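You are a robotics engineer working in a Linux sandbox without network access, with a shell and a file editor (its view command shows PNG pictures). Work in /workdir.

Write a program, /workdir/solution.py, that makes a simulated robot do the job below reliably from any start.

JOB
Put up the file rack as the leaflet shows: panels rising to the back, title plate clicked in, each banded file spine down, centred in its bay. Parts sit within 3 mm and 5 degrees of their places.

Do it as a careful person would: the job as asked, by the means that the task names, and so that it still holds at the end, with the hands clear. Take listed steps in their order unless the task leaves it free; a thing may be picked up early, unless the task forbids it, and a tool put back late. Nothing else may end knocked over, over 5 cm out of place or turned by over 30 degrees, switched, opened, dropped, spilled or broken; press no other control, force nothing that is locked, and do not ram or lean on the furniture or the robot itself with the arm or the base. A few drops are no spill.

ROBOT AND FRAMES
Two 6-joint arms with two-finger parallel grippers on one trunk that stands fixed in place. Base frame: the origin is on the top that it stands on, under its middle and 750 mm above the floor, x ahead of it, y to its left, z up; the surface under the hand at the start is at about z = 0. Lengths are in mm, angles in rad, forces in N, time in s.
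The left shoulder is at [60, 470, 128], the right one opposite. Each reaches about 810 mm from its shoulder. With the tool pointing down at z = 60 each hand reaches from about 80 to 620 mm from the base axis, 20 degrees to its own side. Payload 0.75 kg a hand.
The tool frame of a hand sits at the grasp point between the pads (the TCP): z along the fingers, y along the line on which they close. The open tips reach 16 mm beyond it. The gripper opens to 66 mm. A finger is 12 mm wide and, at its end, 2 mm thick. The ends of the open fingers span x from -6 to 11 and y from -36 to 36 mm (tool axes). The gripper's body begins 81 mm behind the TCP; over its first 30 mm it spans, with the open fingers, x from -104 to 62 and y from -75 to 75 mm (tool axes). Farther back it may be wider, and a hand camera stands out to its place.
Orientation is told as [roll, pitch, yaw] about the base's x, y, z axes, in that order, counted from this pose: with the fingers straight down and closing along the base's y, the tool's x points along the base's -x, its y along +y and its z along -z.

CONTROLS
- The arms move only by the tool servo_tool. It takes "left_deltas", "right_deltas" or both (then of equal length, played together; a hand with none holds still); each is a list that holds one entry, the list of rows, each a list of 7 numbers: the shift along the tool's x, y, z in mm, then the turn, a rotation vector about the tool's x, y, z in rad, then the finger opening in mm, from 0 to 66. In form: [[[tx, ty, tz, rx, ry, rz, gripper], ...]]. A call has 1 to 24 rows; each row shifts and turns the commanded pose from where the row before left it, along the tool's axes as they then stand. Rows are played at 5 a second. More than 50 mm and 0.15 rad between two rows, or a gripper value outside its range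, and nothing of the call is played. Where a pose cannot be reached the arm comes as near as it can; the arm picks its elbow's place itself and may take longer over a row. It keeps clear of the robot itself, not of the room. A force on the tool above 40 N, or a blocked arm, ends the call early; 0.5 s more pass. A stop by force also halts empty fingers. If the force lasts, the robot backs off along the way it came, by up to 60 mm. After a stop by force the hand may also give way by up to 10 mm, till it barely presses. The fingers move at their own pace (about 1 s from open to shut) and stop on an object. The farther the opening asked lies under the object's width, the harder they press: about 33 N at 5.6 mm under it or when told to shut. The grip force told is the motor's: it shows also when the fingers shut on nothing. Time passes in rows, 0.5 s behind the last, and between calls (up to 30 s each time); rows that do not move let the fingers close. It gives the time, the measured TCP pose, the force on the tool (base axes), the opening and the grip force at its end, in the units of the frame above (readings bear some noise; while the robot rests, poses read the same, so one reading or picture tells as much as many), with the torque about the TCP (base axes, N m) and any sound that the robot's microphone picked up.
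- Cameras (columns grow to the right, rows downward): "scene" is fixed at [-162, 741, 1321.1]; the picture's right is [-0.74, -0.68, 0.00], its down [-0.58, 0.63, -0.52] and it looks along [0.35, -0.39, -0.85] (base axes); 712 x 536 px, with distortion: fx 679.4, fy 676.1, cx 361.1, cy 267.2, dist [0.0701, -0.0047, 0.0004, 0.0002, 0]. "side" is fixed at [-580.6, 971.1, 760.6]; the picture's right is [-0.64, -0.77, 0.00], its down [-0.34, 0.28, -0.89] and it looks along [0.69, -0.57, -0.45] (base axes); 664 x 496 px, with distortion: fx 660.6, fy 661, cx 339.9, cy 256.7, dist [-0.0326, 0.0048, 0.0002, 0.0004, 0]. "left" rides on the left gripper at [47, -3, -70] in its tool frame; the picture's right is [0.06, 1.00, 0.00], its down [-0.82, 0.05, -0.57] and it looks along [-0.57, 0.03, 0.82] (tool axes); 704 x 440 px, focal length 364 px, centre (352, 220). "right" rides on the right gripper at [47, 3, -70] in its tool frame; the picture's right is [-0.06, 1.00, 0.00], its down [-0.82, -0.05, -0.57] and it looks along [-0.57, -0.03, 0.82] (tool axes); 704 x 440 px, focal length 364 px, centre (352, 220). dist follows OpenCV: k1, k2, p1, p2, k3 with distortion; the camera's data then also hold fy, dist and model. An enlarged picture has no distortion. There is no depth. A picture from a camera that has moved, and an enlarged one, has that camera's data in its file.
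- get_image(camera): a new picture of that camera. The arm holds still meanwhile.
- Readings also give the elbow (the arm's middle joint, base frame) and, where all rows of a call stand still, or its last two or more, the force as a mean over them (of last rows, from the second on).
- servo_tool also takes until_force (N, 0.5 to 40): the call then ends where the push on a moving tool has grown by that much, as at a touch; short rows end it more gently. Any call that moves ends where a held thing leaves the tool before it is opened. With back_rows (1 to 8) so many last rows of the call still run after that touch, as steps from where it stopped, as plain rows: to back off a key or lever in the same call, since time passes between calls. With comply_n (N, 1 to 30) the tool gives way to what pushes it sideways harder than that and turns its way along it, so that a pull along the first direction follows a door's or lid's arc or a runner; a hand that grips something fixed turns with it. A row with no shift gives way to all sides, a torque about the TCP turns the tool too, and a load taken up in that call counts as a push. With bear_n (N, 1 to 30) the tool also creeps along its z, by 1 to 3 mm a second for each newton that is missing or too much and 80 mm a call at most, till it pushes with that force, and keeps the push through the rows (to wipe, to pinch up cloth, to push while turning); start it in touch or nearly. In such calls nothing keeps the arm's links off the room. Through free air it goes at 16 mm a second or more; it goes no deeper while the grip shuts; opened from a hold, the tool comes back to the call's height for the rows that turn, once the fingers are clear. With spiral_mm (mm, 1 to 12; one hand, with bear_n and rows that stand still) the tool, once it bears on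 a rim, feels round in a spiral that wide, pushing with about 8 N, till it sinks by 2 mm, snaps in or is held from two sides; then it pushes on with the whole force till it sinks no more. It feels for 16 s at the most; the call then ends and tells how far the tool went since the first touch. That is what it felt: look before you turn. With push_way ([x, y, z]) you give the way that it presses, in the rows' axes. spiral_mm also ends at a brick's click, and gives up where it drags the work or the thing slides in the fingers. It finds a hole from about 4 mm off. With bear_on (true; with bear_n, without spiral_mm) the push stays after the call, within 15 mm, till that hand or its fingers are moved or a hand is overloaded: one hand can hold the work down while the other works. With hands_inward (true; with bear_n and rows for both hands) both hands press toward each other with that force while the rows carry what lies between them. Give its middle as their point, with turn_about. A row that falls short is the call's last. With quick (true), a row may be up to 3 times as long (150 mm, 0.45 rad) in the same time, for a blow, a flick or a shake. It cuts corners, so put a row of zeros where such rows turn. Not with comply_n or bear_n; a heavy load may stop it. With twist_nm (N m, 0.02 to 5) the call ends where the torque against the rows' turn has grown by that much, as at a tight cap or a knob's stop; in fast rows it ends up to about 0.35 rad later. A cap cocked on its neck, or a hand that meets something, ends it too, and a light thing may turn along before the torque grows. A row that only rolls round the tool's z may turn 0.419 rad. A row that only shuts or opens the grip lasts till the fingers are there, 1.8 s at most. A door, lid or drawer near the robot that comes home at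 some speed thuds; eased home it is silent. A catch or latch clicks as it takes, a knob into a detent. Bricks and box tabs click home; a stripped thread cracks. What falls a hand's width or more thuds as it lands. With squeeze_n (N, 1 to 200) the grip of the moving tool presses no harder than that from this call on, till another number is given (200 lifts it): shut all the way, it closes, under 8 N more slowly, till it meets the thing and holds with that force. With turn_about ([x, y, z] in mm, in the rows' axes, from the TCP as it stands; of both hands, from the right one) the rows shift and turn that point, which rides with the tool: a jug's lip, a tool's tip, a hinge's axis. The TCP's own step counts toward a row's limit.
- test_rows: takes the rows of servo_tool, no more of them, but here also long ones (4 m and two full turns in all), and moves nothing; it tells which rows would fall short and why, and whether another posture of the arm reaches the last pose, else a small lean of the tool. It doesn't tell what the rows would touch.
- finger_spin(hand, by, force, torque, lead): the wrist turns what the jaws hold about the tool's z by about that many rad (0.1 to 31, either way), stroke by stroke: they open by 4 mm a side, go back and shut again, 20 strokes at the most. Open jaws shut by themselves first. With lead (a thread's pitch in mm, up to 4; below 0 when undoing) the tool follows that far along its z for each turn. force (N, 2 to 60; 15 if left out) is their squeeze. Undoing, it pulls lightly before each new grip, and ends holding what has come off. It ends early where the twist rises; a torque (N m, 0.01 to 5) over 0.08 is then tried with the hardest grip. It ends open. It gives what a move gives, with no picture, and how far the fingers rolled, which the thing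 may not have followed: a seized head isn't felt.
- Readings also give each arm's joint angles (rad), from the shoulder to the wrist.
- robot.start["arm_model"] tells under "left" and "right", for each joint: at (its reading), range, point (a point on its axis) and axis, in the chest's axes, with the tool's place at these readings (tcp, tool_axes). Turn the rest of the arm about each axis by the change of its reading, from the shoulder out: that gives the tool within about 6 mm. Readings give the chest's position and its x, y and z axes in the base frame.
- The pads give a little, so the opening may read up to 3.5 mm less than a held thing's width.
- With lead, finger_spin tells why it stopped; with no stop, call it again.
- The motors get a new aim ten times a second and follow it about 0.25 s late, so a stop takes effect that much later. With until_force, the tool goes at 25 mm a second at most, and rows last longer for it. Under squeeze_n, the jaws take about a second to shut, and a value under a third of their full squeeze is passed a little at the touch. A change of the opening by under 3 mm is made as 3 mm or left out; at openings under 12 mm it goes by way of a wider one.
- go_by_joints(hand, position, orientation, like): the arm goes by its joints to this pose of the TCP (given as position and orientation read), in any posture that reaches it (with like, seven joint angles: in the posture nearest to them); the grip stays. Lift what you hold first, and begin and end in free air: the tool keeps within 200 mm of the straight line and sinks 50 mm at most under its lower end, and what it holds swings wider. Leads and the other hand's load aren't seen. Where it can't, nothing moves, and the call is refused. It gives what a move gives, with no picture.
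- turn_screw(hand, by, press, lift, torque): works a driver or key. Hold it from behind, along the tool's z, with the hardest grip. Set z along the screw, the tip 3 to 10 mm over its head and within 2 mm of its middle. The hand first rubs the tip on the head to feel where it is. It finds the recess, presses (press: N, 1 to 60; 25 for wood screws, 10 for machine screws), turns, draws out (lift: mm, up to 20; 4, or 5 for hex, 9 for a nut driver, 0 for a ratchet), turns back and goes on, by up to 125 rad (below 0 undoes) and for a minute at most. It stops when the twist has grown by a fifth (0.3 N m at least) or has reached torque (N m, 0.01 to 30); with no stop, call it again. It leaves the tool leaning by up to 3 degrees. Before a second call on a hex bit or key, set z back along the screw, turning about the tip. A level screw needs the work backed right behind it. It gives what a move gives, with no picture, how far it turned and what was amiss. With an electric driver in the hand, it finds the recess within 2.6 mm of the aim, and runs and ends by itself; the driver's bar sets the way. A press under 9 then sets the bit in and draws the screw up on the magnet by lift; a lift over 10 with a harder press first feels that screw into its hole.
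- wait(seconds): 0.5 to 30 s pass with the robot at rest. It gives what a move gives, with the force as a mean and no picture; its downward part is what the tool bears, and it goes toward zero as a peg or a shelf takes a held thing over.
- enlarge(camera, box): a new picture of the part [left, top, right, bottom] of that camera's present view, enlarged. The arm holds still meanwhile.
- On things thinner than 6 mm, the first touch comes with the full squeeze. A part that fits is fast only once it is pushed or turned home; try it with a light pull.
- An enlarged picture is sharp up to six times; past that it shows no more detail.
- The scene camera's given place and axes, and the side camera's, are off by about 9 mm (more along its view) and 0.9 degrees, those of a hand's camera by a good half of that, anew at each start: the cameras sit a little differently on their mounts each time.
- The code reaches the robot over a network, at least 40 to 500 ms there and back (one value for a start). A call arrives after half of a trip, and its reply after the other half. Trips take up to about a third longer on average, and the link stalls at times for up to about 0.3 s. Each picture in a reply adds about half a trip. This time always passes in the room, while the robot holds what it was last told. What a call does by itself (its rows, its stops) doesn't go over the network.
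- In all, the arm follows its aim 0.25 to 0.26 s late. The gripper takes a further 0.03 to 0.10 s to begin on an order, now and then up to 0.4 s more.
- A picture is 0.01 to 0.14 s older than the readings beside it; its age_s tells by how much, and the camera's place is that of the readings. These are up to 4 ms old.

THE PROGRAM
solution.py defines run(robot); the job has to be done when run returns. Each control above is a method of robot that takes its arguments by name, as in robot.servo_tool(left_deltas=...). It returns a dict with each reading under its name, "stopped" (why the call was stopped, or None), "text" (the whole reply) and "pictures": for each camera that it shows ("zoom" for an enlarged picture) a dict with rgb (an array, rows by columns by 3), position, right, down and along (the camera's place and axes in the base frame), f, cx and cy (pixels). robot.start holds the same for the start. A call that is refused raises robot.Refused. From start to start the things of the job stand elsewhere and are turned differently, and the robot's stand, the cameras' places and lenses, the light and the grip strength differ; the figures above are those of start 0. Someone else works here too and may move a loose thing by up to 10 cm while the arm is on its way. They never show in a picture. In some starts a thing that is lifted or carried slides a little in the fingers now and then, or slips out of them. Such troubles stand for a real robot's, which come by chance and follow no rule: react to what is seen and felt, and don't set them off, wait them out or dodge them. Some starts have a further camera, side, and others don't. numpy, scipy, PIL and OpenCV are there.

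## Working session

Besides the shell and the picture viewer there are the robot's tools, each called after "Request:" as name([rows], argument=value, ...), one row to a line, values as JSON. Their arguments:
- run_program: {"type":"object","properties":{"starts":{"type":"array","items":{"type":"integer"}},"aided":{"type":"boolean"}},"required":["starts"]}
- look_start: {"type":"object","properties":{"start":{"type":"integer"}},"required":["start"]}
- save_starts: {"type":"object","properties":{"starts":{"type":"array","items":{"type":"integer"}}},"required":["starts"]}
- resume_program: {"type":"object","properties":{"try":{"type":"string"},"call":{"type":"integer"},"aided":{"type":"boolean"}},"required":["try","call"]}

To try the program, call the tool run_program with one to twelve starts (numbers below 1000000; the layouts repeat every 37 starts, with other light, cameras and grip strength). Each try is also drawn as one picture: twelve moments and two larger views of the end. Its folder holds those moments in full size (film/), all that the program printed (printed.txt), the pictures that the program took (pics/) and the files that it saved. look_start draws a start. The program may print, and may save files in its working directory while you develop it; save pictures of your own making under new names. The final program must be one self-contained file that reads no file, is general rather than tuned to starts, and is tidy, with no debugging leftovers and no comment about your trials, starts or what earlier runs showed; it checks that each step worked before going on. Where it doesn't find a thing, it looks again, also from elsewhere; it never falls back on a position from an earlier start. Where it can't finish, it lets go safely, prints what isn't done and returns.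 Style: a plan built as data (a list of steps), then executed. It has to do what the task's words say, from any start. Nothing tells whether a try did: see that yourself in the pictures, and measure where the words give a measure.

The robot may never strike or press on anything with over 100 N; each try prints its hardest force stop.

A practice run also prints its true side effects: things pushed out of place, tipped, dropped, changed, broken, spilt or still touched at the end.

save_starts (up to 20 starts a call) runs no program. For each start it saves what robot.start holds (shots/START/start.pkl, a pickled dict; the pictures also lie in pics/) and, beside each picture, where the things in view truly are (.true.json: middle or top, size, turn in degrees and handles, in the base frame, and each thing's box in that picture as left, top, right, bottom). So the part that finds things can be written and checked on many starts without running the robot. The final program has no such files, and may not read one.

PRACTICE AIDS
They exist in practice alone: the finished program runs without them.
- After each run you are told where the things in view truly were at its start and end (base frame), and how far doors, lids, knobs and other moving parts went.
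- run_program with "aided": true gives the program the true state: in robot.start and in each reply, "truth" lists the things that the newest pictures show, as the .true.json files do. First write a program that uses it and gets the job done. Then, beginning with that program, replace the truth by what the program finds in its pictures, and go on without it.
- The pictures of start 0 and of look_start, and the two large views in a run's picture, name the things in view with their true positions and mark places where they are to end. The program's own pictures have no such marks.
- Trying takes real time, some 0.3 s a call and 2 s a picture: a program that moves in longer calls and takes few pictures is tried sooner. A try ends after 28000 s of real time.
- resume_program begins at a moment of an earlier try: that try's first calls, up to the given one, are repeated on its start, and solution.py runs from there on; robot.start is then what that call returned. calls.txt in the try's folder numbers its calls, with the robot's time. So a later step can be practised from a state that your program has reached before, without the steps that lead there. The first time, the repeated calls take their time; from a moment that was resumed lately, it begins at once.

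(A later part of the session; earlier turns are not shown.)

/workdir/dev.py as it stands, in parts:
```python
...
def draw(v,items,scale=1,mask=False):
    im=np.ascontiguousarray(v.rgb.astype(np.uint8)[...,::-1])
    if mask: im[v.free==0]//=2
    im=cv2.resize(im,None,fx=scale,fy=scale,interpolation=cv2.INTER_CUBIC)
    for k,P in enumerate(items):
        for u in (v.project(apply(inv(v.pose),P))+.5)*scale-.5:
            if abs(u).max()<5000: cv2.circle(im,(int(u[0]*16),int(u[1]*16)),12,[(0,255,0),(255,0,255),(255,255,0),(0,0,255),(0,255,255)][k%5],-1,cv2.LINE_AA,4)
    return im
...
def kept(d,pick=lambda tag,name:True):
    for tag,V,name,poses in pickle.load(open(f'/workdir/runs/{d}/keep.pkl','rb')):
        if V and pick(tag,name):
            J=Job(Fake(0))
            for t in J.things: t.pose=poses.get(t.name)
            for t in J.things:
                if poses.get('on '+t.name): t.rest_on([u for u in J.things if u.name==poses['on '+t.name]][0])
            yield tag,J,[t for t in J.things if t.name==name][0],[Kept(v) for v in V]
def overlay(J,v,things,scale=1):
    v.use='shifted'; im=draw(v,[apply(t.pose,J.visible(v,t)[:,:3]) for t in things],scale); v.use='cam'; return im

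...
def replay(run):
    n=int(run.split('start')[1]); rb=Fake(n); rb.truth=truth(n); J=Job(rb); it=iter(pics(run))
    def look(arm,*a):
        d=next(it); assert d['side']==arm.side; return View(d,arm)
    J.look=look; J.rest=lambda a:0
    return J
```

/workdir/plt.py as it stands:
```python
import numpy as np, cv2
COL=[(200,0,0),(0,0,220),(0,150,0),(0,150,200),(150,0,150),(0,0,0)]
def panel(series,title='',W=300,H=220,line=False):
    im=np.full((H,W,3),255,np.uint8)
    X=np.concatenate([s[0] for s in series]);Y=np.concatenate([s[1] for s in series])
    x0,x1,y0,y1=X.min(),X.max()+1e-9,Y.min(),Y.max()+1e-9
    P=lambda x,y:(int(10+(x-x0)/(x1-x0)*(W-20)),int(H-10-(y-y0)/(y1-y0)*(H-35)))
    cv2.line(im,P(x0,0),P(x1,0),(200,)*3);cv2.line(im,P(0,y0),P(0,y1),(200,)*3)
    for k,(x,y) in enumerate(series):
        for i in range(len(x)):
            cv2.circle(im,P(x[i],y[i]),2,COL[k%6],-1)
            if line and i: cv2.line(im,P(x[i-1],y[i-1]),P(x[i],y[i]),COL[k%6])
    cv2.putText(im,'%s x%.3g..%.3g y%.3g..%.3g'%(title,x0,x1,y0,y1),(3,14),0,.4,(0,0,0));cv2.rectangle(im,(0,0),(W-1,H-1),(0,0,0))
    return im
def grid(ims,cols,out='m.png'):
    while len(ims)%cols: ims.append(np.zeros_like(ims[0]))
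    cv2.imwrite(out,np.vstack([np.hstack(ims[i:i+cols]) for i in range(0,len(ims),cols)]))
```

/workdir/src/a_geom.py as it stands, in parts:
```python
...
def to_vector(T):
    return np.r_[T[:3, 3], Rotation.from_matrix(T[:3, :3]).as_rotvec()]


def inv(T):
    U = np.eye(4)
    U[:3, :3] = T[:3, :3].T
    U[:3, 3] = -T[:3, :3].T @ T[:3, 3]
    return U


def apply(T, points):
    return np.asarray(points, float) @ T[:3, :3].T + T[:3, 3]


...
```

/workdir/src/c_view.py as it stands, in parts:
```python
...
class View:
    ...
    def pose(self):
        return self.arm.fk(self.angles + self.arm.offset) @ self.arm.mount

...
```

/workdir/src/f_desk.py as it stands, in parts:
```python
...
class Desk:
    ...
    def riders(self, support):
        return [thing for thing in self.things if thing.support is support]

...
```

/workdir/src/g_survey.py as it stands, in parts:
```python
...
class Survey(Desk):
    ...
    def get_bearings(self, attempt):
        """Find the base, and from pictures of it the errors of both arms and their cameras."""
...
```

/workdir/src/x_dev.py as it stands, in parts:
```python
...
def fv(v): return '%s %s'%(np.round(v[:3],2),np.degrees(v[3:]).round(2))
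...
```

Request:
run_program(starts=[1,3,11,18,20,26], aided=true)

```text
start 1: the program ran to its end; ended at 70 s after 26 calls; force stops 0; side effects: none; picture: runs/023_start1/film.png
truly, at the start (base frame, mm): slotted rack base middle [320.0, 110.0, 14.0], turned -90.0 degrees; lowest rack panel middle [345.0, 386.0, 50.0], turned -90.0 degrees; low rack panel middle [345.0, 518.0, 60.0], turned -90.0 degrees; medium rack panel middle [345.0, 342.0, 70.0], turned -90.0 degrees; tall rack panel middle [345.0, 474.0, 80.0], turned -90.0 degrees; tallest rack panel middle [345.0, 436.0, 90.0], turned -90.0 degrees; blue banded file middle [351.0, -200.0, 126.0], turned -101.0 degrees; orange banded file middle [371.0, -94.0, 126.0], turned -101.0 degrees; purple banded file middle [341.0, -253.0, 126.0], turned -101.0 degrees; yellow banded file middle [361.0, -147.0, 126.0], turned -101.0 degrees; title plate middle [220.0, 430.0, 25.0], turned -90.0 degrees; dusting cloth middle [333.0, -518.0, 83.0], its own corners [[461.0, -501.0, 75.0], [450.0, -487.0, 80.0], [452.0, -484.0, 86.0], [452.0, -510.0, 91.0]], 27% lying open; panel holder middle [315.0, 430.0, 10.0], turned -90.0 degrees; black-spined folder cover middle [411.0, -542.0, 63.0], turned to -0.0 degrees (shut 0.0, open 182.0); sky-blue folder cover middle [433.0, -541.0, 71.0], turned to -0.0 degrees (shut 0.0, open 182.0); sky-blue folder middle [439.0, -528.0, 68.0], turned -98.0 degrees
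truly, at the end (base frame, mm): slotted rack base middle [320.0, 110.0, 14.0], turned -90.0 degrees; lowest rack panel middle [345.0, 386.0, 50.0], turned -90.0 degrees; low rack panel middle [345.0, 518.0, 60.0], turned -90.0 degrees; medium rack panel middle [345.0, 342.0, 70.0], turned -90.0 degrees; tall rack panel middle [345.0, 474.0, 80.0], turned -90.0 degrees; tallest rack panel middle [345.0, 436.0, 90.0], turned -90.0 degrees; blue banded file middle [351.0, -200.0, 126.0], turned -101.0 degrees; orange banded file middle [371.0, -94.0, 126.0], turned -101.0 degrees; purple banded file middle [341.0, -253.0, 126.0], turned -101.0 degrees; yellow banded file middle [361.0, -147.0, 126.0], turned -101.0 degrees; title plate middle [220.0, 430.0, 25.0], turned -90.0 degrees; dusting cloth middle [333.0, -518.0, 83.0], its own corners [[461.0, -501.0, 75.0], [450.0, -487.0, 80.0], [452.0, -484.0, 86.0], [452.0, -510.0, 91.0]], 27% lying open; panel holder middle [315.0, 430.0, 10.0], turned -90.0 degrees; black-spined folder cover middle [411.0, -542.0, 63.0], turned to -0.0 degrees (shut 0.0, open 182.0); sky-blue folder cover middle [433.0, -541.0, 71.0], turned to -0.0 degrees (shut 0.0, open 182.0); black-spined folder middle [416.0, -529.0, 54.0], turned -98.0 degrees
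truly, parts that move: black-spined folder cover turns from 0 (shut) to 182 (open) degrees: -0 at the start, -0 to -0 on the way, -0 at the end; sky-blue folder cover turns from 0 (shut) to 182 (open) degrees: -0 at the start, -0 to -0 on the way, -0 at the end
the pictures of the base do not agree

start 3: the program ran to its end; ended at 436 s after 214 calls; force stops 0; side effects: none; picture: runs/023_start3/film.png
truly, at the start (base frame, mm): slotted rack base middle [317.0, 197.0, 14.0], turned -91.0 degrees; lowest rack panel middle [345.0, 486.0, 50.0], turned -90.0 degrees; low rack panel middle [345.0, 618.0, 60.0], turned -90.0 degrees; medium rack panel middle [345.0, 442.0, 70.0], turned -90.0 degrees; tall rack panel middle [345.0, 574.0, 80.0], turned -90.0 degrees; tallest rack panel middle [345.0, 536.0, 90.0], turned -90.0 degrees; blue banded file middle [362.0, -175.0, 126.0], turned -91.0 degrees; orange banded file middle [363.0, -67.0, 126.0], turned -91.0 degrees; purple banded file middle [361.0, -229.0, 126.0], turned -91.0 degrees; yellow banded file middle [362.0, -121.0, 126.0], turned -91.0 degrees; title plate middle [220.0, 530.0, 25.0], turned -90.0 degrees; dusting cloth middle [333.0, -418.0, 83.0], its own corners [[461.0, -401.0, 75.0], [450.0, -387.0, 80.0], [452.0, -384.0, 86.0], [452.0, -410.0, 91.0]], 27% lying open; black-spined folder cover middle [411.0, -442.0, 63.0], turned to -0.0 degrees (shut 0.0, open 182.0); sky-blue folder cover middle [433.0, -441.0, 71.0], turned to -0.0 degrees (shut 0.0, open 182.0); video adapter box flap middle [319.0, -672.0, 118.0], turned to 0.0 degrees (shut 0.0, open 165.0); sky-blue folder middle [439.0, -428.0, 68.0], turned -98.0 degrees
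truly, at the end (base frame, mm): slotted rack base middle [317.0, 197.0, 14.0], turned -91.0 degrees; lowest rack panel middle [257.0, 197.0, 53.0], turned 179.0 degrees; low rack panel middle [297.0, 197.0, 63.0], turned 179.0 degrees; medium rack panel middle [337.0, 196.0, 73.0], turned 179.0 degrees; tall rack panel middle [377.0, 196.0, 83.0], turned 179.0 degrees; tallest rack panel middle [417.0, 194.0, 93.0], turned 179.0 degrees; blue banded file middle [362.0, -175.0, 126.0], turned -91.0 degrees; orange banded file middle [363.0, -67.0, 126.0], turned -91.0 degrees; purple banded file middle [361.0, -229.0, 126.0], turned -91.0 degrees; yellow banded file middle [362.0, -121.0, 126.0], turned -91.0 degrees; title plate middle [213.0, 199.0, 33.0], turned -91.0 degrees; panel holder middle [315.0, 530.0, 10.0], turned -90.0 degrees; file rack leaflet middle [554.0, 480.0, 133.0], turned -90.0 degrees; folder stand middle [362.0, -148.0, 25.0], turned -91.0 degrees
truly, parts that move: black-spined folder cover turns from 0 (shut) to 182 (open) degrees: -0 at the start, -0 to -0 on the way, -0 at the end; sky-blue folder cover turns from 0 (shut) to 182 (open) degrees: -0 at the start, -0 to -0 on the way, -0 at the end; video adapter box flap turns from 0 (shut) to 165 (open) degrees: 0 at the start, 0 to 0 on the way, 0 at the end; stationery drawer slides from 0 (shut) to 270 (open) mm: 0 at the start, 0 to 0 on the way, 0 at the end
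the left arm finds no free way to [150. 449. 340.]

start 11: the program ran to its end; ended at 432 s after 239 calls; force stops 0; side effects: rack yellow is still touched; picture: runs/023_start11/film.png
truly, at the start (base frame, mm): slotted rack base middle [320.0, 10.0, 14.0], turned -90.0 degrees; lowest rack panel middle [345.0, 286.0, 50.0], turned -90.0 degrees; low rack panel middle [345.0, 418.0, 60.0], turned -90.0 degrees; medium rack panel middle [345.0, 242.0, 70.0], turned -90.0 degrees; tall rack panel middle [345.0, 374.0, 80.0], turned -90.0 degrees; tallest rack panel middle [345.0, 336.0, 90.0], turned -90.0 degrees; blue banded file middle [416.0, -311.0, 126.0], turned -71.0 degrees; orange banded file middle [381.0, -209.0, 126.0], turned -71.0 degrees; purple banded file middle [434.0, -362.0, 126.0], turned -71.0 degrees; yellow banded file middle [399.0, -260.0, 126.0], turned -71.0 degrees; title plate middle [220.0, 330.0, 25.0], turned -90.0 degrees; panel holder middle [315.0, 330.0, 10.0], turned -90.0 degrees; file rack leaflet middle [558.0, 298.0, 133.0], turned -89.0 degrees; folder stand middle [408.0, -286.0, 25.0], turned -71.0 degrees; document envelope middle [694.0, -34.0, 186.0], turned -88.0 degrees; document envelope middle [718.0, -33.0, 181.0], turned -88.0 degrees
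truly, at the end (base frame, mm): slotted rack base middle [317.0, 33.0, 14.0], turned -90.0 degrees; lowest rack panel middle [257.0, 33.0, 53.0], turned 180.0 degrees; low rack panel middle [297.0, 33.0, 63.0], turned 180.0 degrees; medium rack panel middle [336.0, 33.0, 73.0], turned 180.0 degrees; tall rack panel middle [377.0, 33.0, 83.0], turned 180.0 degrees; tallest rack panel middle [416.0, 33.0, 93.0], turned 179.0 degrees; blue banded file middle [416.0, -311.0, 126.0], turned -71.0 degrees; orange banded file middle [381.0, -209.0, 126.0], turned -71.0 degrees; purple banded file middle [434.0, -362.0, 126.0], turned -71.0 degrees; yellow banded file middle [361.0, -272.0, 186.0], turned -71.0 degrees; title plate middle [213.0, 34.0, 33.0], turned -90.0 degrees; folder stand middle [408.0, -286.0, 25.0], turned -71.0 degrees; panel holder middle [315.0, 330.0, 10.0], turned -90.0 degrees; dusting cloth middle [333.0, -618.0, 83.0], its own corners [[461.0, -602.0, 75.0], [450.0, -587.0, 80.0], [452.0, -584.0, 86.0], [451.0, -610.0, 91.0]], 27% lying open; sky-blue folder middle [439.0, -629.0, 68.0], turned -98.0 degrees; document envelope middle [694.0, -34.0, 186.0], turned -88.0 degrees
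truly, parts that move: black-spined folder cover turns from 0 (shut) to 182 (open) degrees: -0 at the start, -0 to -0 on the way, -0 at the end
the right arm finds no free way to [112.  39. 259.]

start 18: the program ran to its end; ended at 429 s after 226 calls; force stops 0; side effects: none; picture: runs/023_start18/film.png
truly, at the start (base frame, mm): slotted rack base middle [320.0, 10.0, 14.0], turned -90.0 degrees; lowest rack panel middle [345.0, 286.0, 50.0], turned -90.0 degrees; low rack panel middle [345.0, 418.0, 60.0], turned -90.0 degrees; medium rack panel middle [345.0, 242.0, 70.0], turned -90.0 degrees; tall rack panel middle [345.0, 374.0, 80.0], turned -90.0 degrees; tallest rack panel middle [345.0, 336.0, 90.0], turned -90.0 degrees; blue banded file middle [338.0, -299.0, 126.0], turned -90.0 degrees; orange banded file middle [338.0, -191.0, 126.0], turned -90.0 degrees; purple banded file middle [338.0, -353.0, 126.0], turned -90.0 degrees; yellow banded file middle [338.0, -245.0, 126.0], turned -90.0 degrees; title plate middle [220.0, 330.0, 25.0], turned -90.0 degrees; panel holder middle [315.0, 330.0, 10.0], turned -90.0 degrees; file rack leaflet middle [554.0, 280.0, 133.0], turned -90.0 degrees; folder stand middle [338.0, -272.0, 25.0], turned -90.0 degrees; document envelope middle [694.0, -34.0, 186.0], turned -88.0 degrees; document envelope middle [718.0, -33.0, 181.0], turned -88.0 degrees
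truly, at the end (base frame, mm): slotted rack base middle [316.0, 39.0, 14.0], turned -90.0 degrees; lowest rack panel middle [256.0, 39.0, 53.0], turned 180.0 degrees; low rack panel middle [297.0, 39.0, 63.0], turned 180.0 degrees; medium rack panel middle [336.0, 39.0, 73.0], turned 180.0 degrees; tall rack panel middle [377.0, 39.0, 83.0], turned 180.0 degrees; tallest rack panel middle [417.0, 39.0, 93.0], turned 180.0 degrees; blue banded file middle [338.0, -299.0, 126.0], turned -90.0 degrees; orange banded file middle [338.0, -191.0, 126.0], turned -90.0 degrees; purple banded file middle [338.0, -353.0, 126.0], turned -90.0 degrees; yellow banded file middle [338.0, -245.0, 126.0], turned -90.0 degrees; title plate middle [212.0, 40.0, 33.0], turned -91.0 degrees; panel holder middle [315.0, 330.0, 10.0], turned -90.0 degrees; file rack leaflet middle [554.0, 280.0, 133.0], turned -90.0 degrees; folder stand middle [338.0, -272.0, 25.0], turned -90.0 degrees
truly, parts that move: black-spined folder cover turns from 0 (shut) to 182 (open) degrees: -0 at the start, -0 to -0 on the way, -0 at the end; stationery drawer slides from 0 (shut) to 270 (open) mm: 0 at the start, 0 to 0 on the way, 0 at the end
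the 170 mm panel or the base is not where it should be

start 20: the program ran to its end; ended at 437 s after 226 calls; force stops 0; side effects: none; picture: runs/023_start20/film.png
truly, at the start (base frame, mm): slotted rack base middle [320.0, 210.0, 14.0], turned -90.0 degrees; lowest rack panel middle [345.0, 486.0, 50.0], turned -90.0 degrees; low rack panel middle [345.0, 618.0, 60.0], turned -90.0 degrees; medium rack panel middle [345.0, 442.0, 70.0], turned -90.0 degrees; tall rack panel middle [345.0, 574.0, 80.0], turned -90.0 degrees; tallest rack panel middle [345.0, 536.0, 90.0], turned -90.0 degrees; blue banded file middle [374.0, -99.0, 126.0], turned -85.0 degrees; orange banded file middle [365.0, 9.0, 126.0], turned -85.0 degrees; purple banded file middle [379.0, -153.0, 126.0], turned -85.0 degrees; yellow banded file middle [370.0, -45.0, 126.0], turned -85.0 degrees; title plate middle [220.0, 530.0, 25.0], turned -90.0 degrees; dusting cloth middle [333.0, -418.0, 83.0], its own corners [[461.0, -401.0, 75.0], [450.0, -387.0, 80.0], [452.0, -384.0, 86.0], [452.0, -410.0, 91.0]], 27% lying open; black-spined folder cover middle [411.0, -442.0, 63.0], turned to -0.0 degrees (shut 0.0, open 182.0); sky-blue folder cover middle [433.0, -441.0, 71.0], turned to -0.0 degrees (shut 0.0, open 182.0); video adapter box flap middle [319.0, -672.0, 118.0], turned to 0.0 degrees (shut 0.0, open 165.0); sky-blue folder middle [439.0, -428.0, 68.0], turned -98.0 degrees
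truly, at the end (base frame, mm): slotted rack base middle [318.0, 244.0, 14.0], turned -90.0 degrees; lowest rack panel middle [258.0, 244.0, 53.0], turned 180.0 degrees; low rack panel middle [298.0, 244.0, 63.0], turned 180.0 degrees; medium rack panel middle [340.0, 243.0, 73.0], turned 180.0 degrees; tall rack panel middle [378.0, 243.0, 83.0], turned 180.0 degrees; tallest rack panel middle [418.0, 243.0, 93.0], turned 180.0 degrees; blue banded file middle [374.0, -99.0, 126.0], turned -85.0 degrees; orange banded file middle [365.0, 9.0, 126.0], turned -85.0 degrees; purple banded file middle [379.0, -153.0, 126.0], turned -85.0 degrees; yellow banded file middle [370.0, -45.0, 126.0], turned -85.0 degrees; title plate middle [214.0, 245.0, 33.0], turned -90.0 degrees; panel holder middle [315.0, 530.0, 10.0], turned -90.0 degrees; file rack leaflet middle [554.0, 480.0, 133.0], turned -90.0 degrees; folder stand middle [372.0, -72.0, 25.0], turned -85.0 degrees; index card middle [360.0, 770.0, 1.0], turned -87.0 degrees
truly, parts that move: black-spined folder cover turns from 0 (shut) to 182 (open) degrees: -0 at the start, -0 to -0 on the way, -0 at the end; sky-blue folder cover turns from 0 (shut) to 182 (open) degrees: -0 at the start, -0 to -0 on the way, -0 at the end; video adapter box flap turns from 0 (shut) to 165 (open) degrees: 0 at the start, 0 to 0 on the way, 0 at the end
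the left arm finds no free way to [150. 472. 340.]

start 26: the program ran to its end; ended at 679 s after 310 calls; force stops 0; side effects: rack yellow is still touched; picture: runs/023_start26/film.png
truly, at the start (base frame, mm): slotted rack base middle [320.0, 10.0, 14.0], turned -90.0 degrees; lowest rack panel middle [345.0, 286.0, 50.0], turned -90.0 degrees; low rack panel middle [345.0, 418.0, 60.0], turned -90.0 degrees; medium rack panel middle [345.0, 242.0, 70.0], turned -90.0 degrees; tall rack panel middle [345.0, 374.0, 80.0], turned -90.0 degrees; tallest rack panel middle [345.0, 336.0, 90.0], turned -90.0 degrees; blue banded file middle [348.0, -342.0, 126.0], turned -112.0 degrees; orange banded file middle [388.0, -241.0, 126.0], turned -112.0 degrees; purple banded file middle [328.0, -392.0, 126.0], turned -112.0 degrees; yellow banded file middle [368.0, -291.0, 126.0], turned -112.0 degrees; title plate middle [220.0, 330.0, 25.0], turned -90.0 degrees; panel holder middle [315.0, 330.0, 10.0], turned -90.0 degrees; file rack leaflet middle [556.0, 265.0, 133.0], turned -91.0 degrees; folder stand middle [358.0, -316.0, 25.0], turned -112.0 degrees; document envelope middle [694.0, -34.0, 186.0], turned -88.0 degrees
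truly, at the end (base frame, mm): slotted rack base middle [316.0, 37.0, 14.0], turned -90.0 degrees; lowest rack panel middle [257.0, 37.0, 53.0], turned 180.0 degrees; low rack panel middle [296.0, 37.0, 63.0], turned 180.0 degrees; medium rack panel middle [336.0, 36.0, 73.0], turned 180.0 degrees; tall rack panel middle [377.0, 36.0, 83.0], turned 180.0 degrees; tallest rack panel middle [416.0, 36.0, 93.0], turned 180.0 degrees; blue banded file middle [348.0, -342.0, 126.0], turned -112.0 degrees; orange banded file middle [388.0, -241.0, 126.0], turned -112.0 degrees; purple banded file middle [328.0, -392.0, 126.0], turned -112.0 degrees; yellow banded file middle [400.0, 174.0, 313.0], turned 0.0 degrees; title plate middle [212.0, 37.0, 33.0], turned -91.0 degrees; file rack leaflet middle [556.0, 265.0, 133.0], turned -91.0 degrees; document envelope middle [694.0, -34.0, 186.0], turned -88.0 degrees; folder stand middle [358.0, -316.0, 25.0], turned -112.0 degrees
truly, parts that move: black-spined folder cover turns from 0 (shut) to 182 (open) degrees: -0 at the start, -0 to -0 on the way, -0 at the end; stationery drawer slides from 0 (shut) to 270 (open) mm: 0 at the start, 0 to 0 on the way, 0 at the end
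the yellow file or the base is not where it should be
```

```bash
cd /workdir; for d in runs/023*; do echo $d; ls $d | tr '\n' ' '; tail -n 4 $d/dev.txt | cut -c1-200; done
```

```text
runs/023_start1
calls.txt dev.txt film film.png keep.pkl pics printed.txt solution.py get_bearings 0 0.0 1
  cal [1.   0.98 0.98 0.98 0.97 0.35 0.26 0.78 0.31 0.69] [-0.25 -0.09 -0.09 -1.62  0.67 -0.03] [ 3.23 -0.49  0.17 -6.28  0.27 -1.43]
  cal base err [-6.  -6.1]
the pictures of the base do not agree
runs/023_start11
calls.txt dev.txt film film.png keep.pkl pics printed.txt solution.py   watch 150 mm sh 0.68/0.99 err [-0.2 -1.7  1.7] t0 lean 00000 fault [ 1.43 -0.24  1.69] [-0.09  0.19  0.01]
fetch_file 230 408.6 36
  hover yellow sh 0.00/1.00 err [-0.7 -3.1  0.4] t0
the right arm finds no free way to [112.  39. 259.]
runs/023_start18
calls.txt dev.txt film film.png keep.pkl pics printed.txt solution.py   post base sh 0.57/0.57 err [0.6 3.3]
  POST base sh 0.54/0.54 err [0.6 3.3]
  watch 170 mm sh 0.54/0.88 err [ 0.9  1.2 -0.7] t0 lean 00000 fault [-1.62  1.88 -0.69] [-1.25 -0.25 -0.08]
the 170 mm panel or the base is not where it should be
runs/023_start20
calls.txt dev.txt film film.png keep.pkl pics printed.txt solution.py   watch 170 mm sh 0.74/0.92 err [ 1.2  2.4 -0.3] t0 lean 00200 fault [-2.14  1.17 -0.3 ] [-0.76 -0.3  -0.11]
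  watch 150 mm sh 0.73/0.99 err [-0.  -0.1  0.8] t0 lean 00200 fault [ 0.7  -0.02  0.8 ] [-0.1   0.   -0.05]
fetch_file 226 431.1 41
the left arm finds no free way to [150. 472. 340.]
runs/023_start26
calls.txt dev.txt film film.png keep.pkl pics printed.txt solution.py   post base sh 0.65/0.65 err [-0.1 -3.5]
  POST base sh 0.66/0.66 err [ 0.1 -3.8]
  watch yellow sh 0.59/0.27 err [-2.4 -1.5  4.5] t1 fault [136.63   0.22 172.02] [0.47 0.87 0.39]
the yellow file or the base is not where it should be
runs/023_start3
calls.txt dev.txt film film.png keep.pkl pics printed.txt solution.py   watch 170 mm sh 0.67/0.90 err [0.4 1.3 0.7] t0 lean 00000 fault [0.34 0.43 0.65] [-0.37 -0.13 -0.02]
  watch 150 mm sh 0.67/1.00 err [-0.5  0.3  1.4] t0 lean 00000 fault [-0.11 -0.45  1.41] [ 0.42 -0.03  0.09]
fetch_file 214 429.8 39
the left arm finds no free way to [150. 449. 340.]
```

```bash
cd /workdir && sed -n '/^make_room/,$p' runs/023_start26/dev.txt | cut -c1-170; cat > t8.py <<'EOF'
from dev import *
import sys
K=list(kept('023_start26',lambda t,n:t=='watch' and 'yellow' in n))[-1:]+list(kept('023_start18',lambda t,n:t=='watch'))[-1:]
ims=[]
for tag,J,part,V in K:
    for v in V: ims.append(overlay(J,v,[J.base,part]+[r for r in J.riders(J.base) if r is not part]))
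grid(ims,2)
EOF
python t8.py
```

```text
make_room 49 119.7 19
  room base sh 0.87/0.87 err [ 0.4 -3.3]
    room 27.619772747826573 [-0.77  0.16  1.09]
    room 33.2 [-3.5  27.73 -0.74]
  post base sh 0.96/0.96 err [ 0.1 -2.7]
put_panel 69 163.3 19
  hover 170 mm sh 0.00/1.00 err [ 0.2 -0.6 -0. ] t4
  post base sh 0.96/0.96 err [-0.2 -2.8]
  watch 170 mm sh 0.97/0.94 err [ 0.2 -0.6  1.1] t4 fault [-2.49  0.18 38.09] [-0.12 -3.57 -0.09]
    enter [ 4.35  0.51 23.21] [ 3.87 -0.26 15.82] [ 3.87 -0.26 15.82]
    in [0.74 1.74 0.98]
  watch 170 mm sh 0.85/0.92 err [-0.1 -0.3  0.4] t3 lean 3 fault [ 0.15 -3.1   0.37] [ 2.19 -0.17 -0.03]
put_panel 96 221.5 21
  hover 150 mm sh 0.00/1.00 err [-0.3  0.5 -0.1] t0
  post base sh 0.92/0.92 err [ 0.3 -0.9]
  watch 150 mm sh 0.90/0.96 err [-0.2 -0.8  1.3] t4 fault [-1.89  0.73 42.35] [-0.06 -3.67 -0.22]
    enter [ 2.93 -0.04 23.13] [ 3.32  0.15 15.  ] [ 3.32  0.15 15.  ]
    in [3.46 1.58 1.3 ]
  watch 150 mm sh 0.83/0.97 err [-0.9 -0.4  0.9] t0 lean 00 fault [0.73 0.08 0.93] [-0.31 -0.19 -0.01]
put_panel 127 284.5 23
  hover 130 mm sh 0.00/1.00 err [-1.3  0.8 -0.2] t0
  post base sh 0.90/0.90 err [-0.1 -2.9]
  watch 130 mm sh 0.92/0.96 err [ 0.1 -0.2  0.6] t4 fault [ 1.93  1.16 39.63] [-0.   -4.28 -0.27]
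    enter [ 3.58 -1.09 22.86] [ 4.35 -0.56 15.31] [ 4.35 -0.56 15.31]
    in [ 0.56 -0.24  0.53]
  watch 130 mm sh 0.81/0.99 err [-0.2 -0.   1.3] t0 lean 000 fault [ 0.8  -0.23  1.27] [ 0.09 -0.09 -0.  ]
put_panel 156 345.2 27
  hover 110 mm sh 0.00/1.00 err [ 0.6  0.2 -0.1] t0
  post base sh 0.88/0.88 err [-0.1 -2.7]
  watch 110 mm sh 0.90/0.97 err [-0.1 -0.3  1.3] t4 fault [-1.42 -0.1  39.3 ] [-0.15 -4.19 -0.27]
    enter [ 3.79  0.31 23.03] [ 4.44  0.9  15.52] [ 4.44  0.9  15.52]
    in [0.54 0.72 1.15]
  watch 110 mm sh 0.84/0.96 err [-0.4 -0.6  1.9] t0 lean 0000 fault [ 0.89 -0.34  1.91] [ 0.3  -0.04  0.  ]
put_panel 182 399.8 29
  hover 90 mm  sh 0.00/1.00 err [-1.5  0.2  0.1] t0
  post base sh 0.84/0.84 err [-0.1 -2.5]
  watch 90 mm  sh 0.87/0.99 err [-0.6  0.2  1. ] t4 fault [ 1.52  0.39 41.02] [-0.09 -3.85 -0.35]
    enter [ 4.38  0.14 22.86] [ 4.49 -0.68 14.87] [ 4.49 -0.68 14.87]
    in [1.28 0.45 0.69]
  watch 90 mm  sh 0.66/0.98 err [-0.9  0.   0.3] t0 lean 00000 fault [0.74 0.06 0.32] [-0.4  -0.09 -0.02]
put_title 208 453.8 31
  hover title  sh 0.00/1.00 err [ 0.9  1.1 -0.2] t0
  post base sh 0.84/0.84 err [ 0.4 -2.6]
  watch title  sh 0.90/1.00 err [-0.2  2.6 -0.9] t4 fault [ 0.62  2.11 31.1 ] [ 0.43 -3.9   0.35]
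    enter [ 4.06 -0.42 14.97] [4.34 0.55 8.2 ] [4.34 0.55 8.2 ]
    in [-1.14  0.66  0.5 ] [ 0.6  3.2 10. ]
   #230 ['heard: snap']
    in [-1.9   0.83 -0.62] [ 0.7  5.7 19.6]
  watch title  sh 0.76/1.00 err [-0.1  2.1  0.3] t0 lean 00000 fault [-0.77  0.16  0.26] [-0.25 -0.38 -0.05]
straighten 235 506.4 33
  post base sh 0.67/0.67 err [-0.2 -3. ]
  POST base sh 0.68/0.68 err [-0.1 -3.2]
  watch 170 mm sh 0.62/0.96 err [-3.6  0.4  1. ] t0 lean 00000 fault [-0.49 -2.62  0.96] [1.93 0.11 0.1 ]
  watch 170 mm sh 0.60/0.93 err [0.2 0.8 0.4] t3 lean 30000 fault [-1.02  4.2   0.44] [-3.16 -0.24 -0.05]
  watch 170 mm sh 0.59/0.94 err [-1.9  0.4 -0. ] t0 lean 00000 fault [-0.56 -1.88 -0.02] [1.45 0.06 0.02]
  watch 170 mm sh 0.63/0.91 err [0.7 0.9 0.3] t0 lean 00000 fault [-1.07  0.69  0.32] [-0.47 -0.22 -0.05]
  watch 150 mm sh 0.66/0.99 err [-0.9 -0.5  1. ] t0 lean 00000 fault [0.77 0.07 0.98] [-0.14 -0.1  -0.05]
fetch_file 276 577.9 38
  hover yellow sh 0.00/1.00 err [-4.4 -0.6 -0.1] t0
    stand [5.84 0.09 1.73] [ 0.04 -0.89 -0.15]
put_file 294 586.0 46
  hover yellow sh 0.00/1.00 err [-1.   3.9  0.1] t0
  post base sh 0.65/0.65 err [-0.1 -3.5]
  POST base sh 0.66/0.66 err [ 0.1 -3.8]
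  watch yellow sh 0.59/0.27 err [-2.4 -1.5  4.5] t1 fault [136.63   0.22 172.02] [0.47 0.87 0.39]
the yellow file or the base is not where it should be
```

View /workdir/m.png

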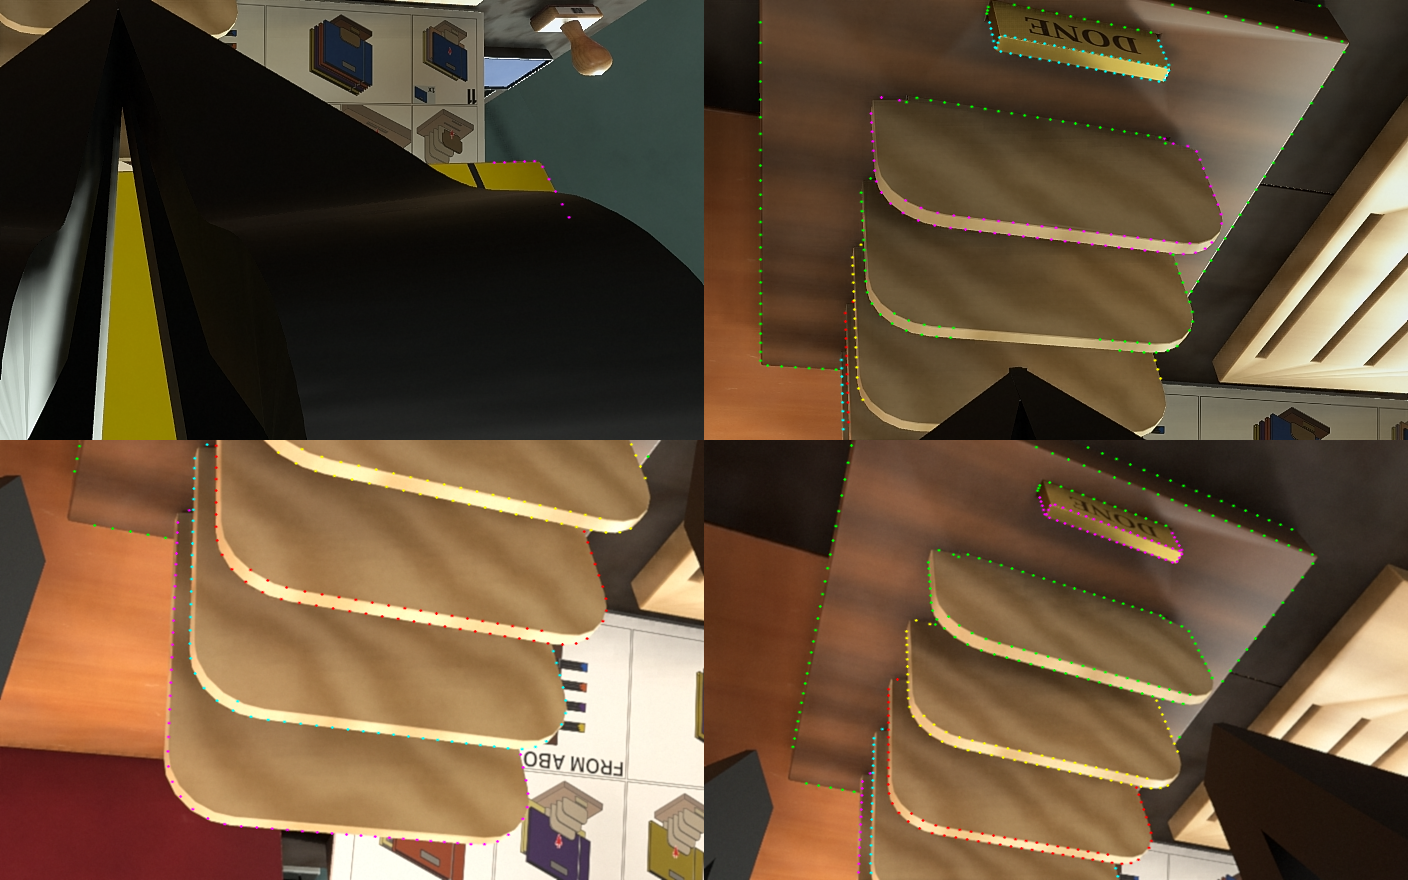

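```bash
cd /workdir && cat > t9.py <<'EOF'
from dev import *
import dev
J=replay('023_start1')
sb=dev.sight_base; S=[]
def spy(view,base,near,span):
    r=sb(view,base,near,span); S.append((view,r)); print(view.arm.side,round(r[0],2),None if r[1] is None else fv(to_vector(view.pose@r[1]))); return r
dev.sight_base=spy
try: J.get_bearings(0)
except Trouble as e: print(e)
for a in (J.left,J.right): print(fv(to_vector(inv(a.told_mount)@a.mount)))
ims=[]
for v,r in S[-6:]:
    ims.append(cv2.resize(draw(v,[apply(v.pose@r[1],r[2][:,:3])] if r[1] is not None else []),None,fx=.7,fy=.7,interpolation=cv2.INTER_AREA))
grid(ims,3)
EOF
python t9.py; cat t.py
```

```text
left 0.98 [337.15 111.91  -0.59] [ 0.45 -2.38  0.77]
left 1.0 [335.86 111.01  -0.42] [ 1.11 -2.19  0.88]
left 0.99 [334.26 111.94   3.06] [ 0.25 -1.89  0.83]
left 0.98 [329.16 119.91  -5.42] [ 1.44 -1.2   0.64]
left 0.96 [335.09 101.28   5.11] [-0.45 -2.62  0.44]
left 0.97 [330.02 106.34  -0.09] [ 0.48 -1.36  0.63]
right 0.99 [294.81 108.18 -10.55] [ 1.07  4.17 -2.16]
right 0.98 [296.42 111.14  -2.64] [ 1.04  3.92 -1.63]
right 0.98 [299.26 115.35  -3.94] [ 1.91  3.86 -1.86]
right 0.79 [257.43 104.9  -11.91] [ 0.45  4.09 -1.7 ]
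right 0.98 [297.27 112.13   1.54] [ 1.36  3.72 -1.49]
  cal [1.   0.98 0.98 0.98 0.97 0.35 0.26 0.78 0.31 0.69] [-0.25 -0.09 -0.09 -1.62  0.67 -0.03] [ 3.23 -0.49  0.17 -6.28  0.27 -1.43]
  cal base err [-6.  -6.1]
the pictures of the base do not agree
[ 1.78 -3.93 -0.28] [ 0.32 -0.29 -0.06]
[ 0.59  4.53 -2.73] [ 0.23  0.2  -0.33]
from dev import *
import sys
def setup(s):
    rb=Sim(s); D=Desk(rb); T=truth(s); D.base.pose=tpose(T,'slotted'); D.unknown=[]
    for h,x in zip((170,150,130,110,90),SLOTS):
        p=make_panel(h); p.pose=D.base.pose@shift(x,0,8)@turn('z',-90*DEG); D.things.append(p)
    F={}
    for c in ('yellow','purple','orange','blue'):
        f=make_file(c); f.pose=tpose(T,c,8); D.things.append(f); F[c]=f
    mid=blend(F['yellow'].pose,F['blue'].pose,.5)@shift(z=-8)
    st=Thing('stand',[box((-130,130),(-110,110),(0,8))]+[box((-130,130),(y-4,y+4),(0,52)) for y in (-108,-54,0,54,108)],np.zeros((0,10))); st.pose=mid; D.things.append(st)
    D.unknown=[(mid,box((-200,400),(-600,-125),(0,140))),(np.eye(4),box((450,900),(mid[1,3]+200,900),(0,380)))]
    return rb,D,F
def put(rb,a,T):
    a.angles=a.ik(T); b=rb.arms[a.side]; b.angles=a.angles.copy(); a.aim=T.copy(); b.aim=T.copy()
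    if a.load: a.load.pose=T@a.in_hand
if __name__=='__main__':
  for s in STARTS[int(sys.argv[1])::2]:
    rb,D,F=setup(s); R,L=D.right,D.left; put(rb,L,D.rest_pose(L)); out=[]; t=time.time()
    for k,(c,f) in enumerate(F.items()):
        lean=35*DEG; g=tool_pose((0,0,227),0,-lean); R.load,R.in_hand=None,None; R.opening=50
        ok=R.reaches(shift(z=30)@f.pose@g) and R.reaches(f.pose@g)
        R.load,R.in_hand=f,inv(g); P=f.pose.copy(); put(rb,R,P@shift(-40,0,60)@g); ok2=R.reaches(R.pose)
        y0=apply(P,(-200,0,0))[1]; yaw=yaw_of(P); goal=flat_pose(115,60,90*DEG)@shift(z=30)
        low=[P@shift(-170,0,65),flat_pose(70,y0-30,30*DEG)@shift(z=70),flat_pose(95,(y0+60)/2,65*DEG)@shift(z=70)]
        high=[P@shift(-70,0,170),P@shift(-100,0,275),flat_pose(200,y0,(yaw+90*DEG)/2)@shift(z=280),flat_pose(115,(y0+60)/2,90*DEG)@shift(z=200)]
        r=''
        for nm,w in (('l',low),('h',high)):
            path=D.plan(R,[R.pose,*[T@g for T in w],goal@g],np.array([50,50,50,10*DEG,2*DEG,15*DEG]))
            r+=nm+('-' if path is None else '%d'%D.room(R,path[9:]).min())
        out.append(('' if ok else '!')+('' if ok2 else '?')+r); R.load=None
        f.pose=D.base.pose@shift(80-40*k,0,28)@turn('z',90*DEG)
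        out[-1]+=' %d'%clearances([(f.pose[None],f.solids[0])],D.solids(f,D.base,*D.things[1:6],*list(F.values())[:k]),60)[0]
    print(s,out,round(time.time()-t),flush=True)
```

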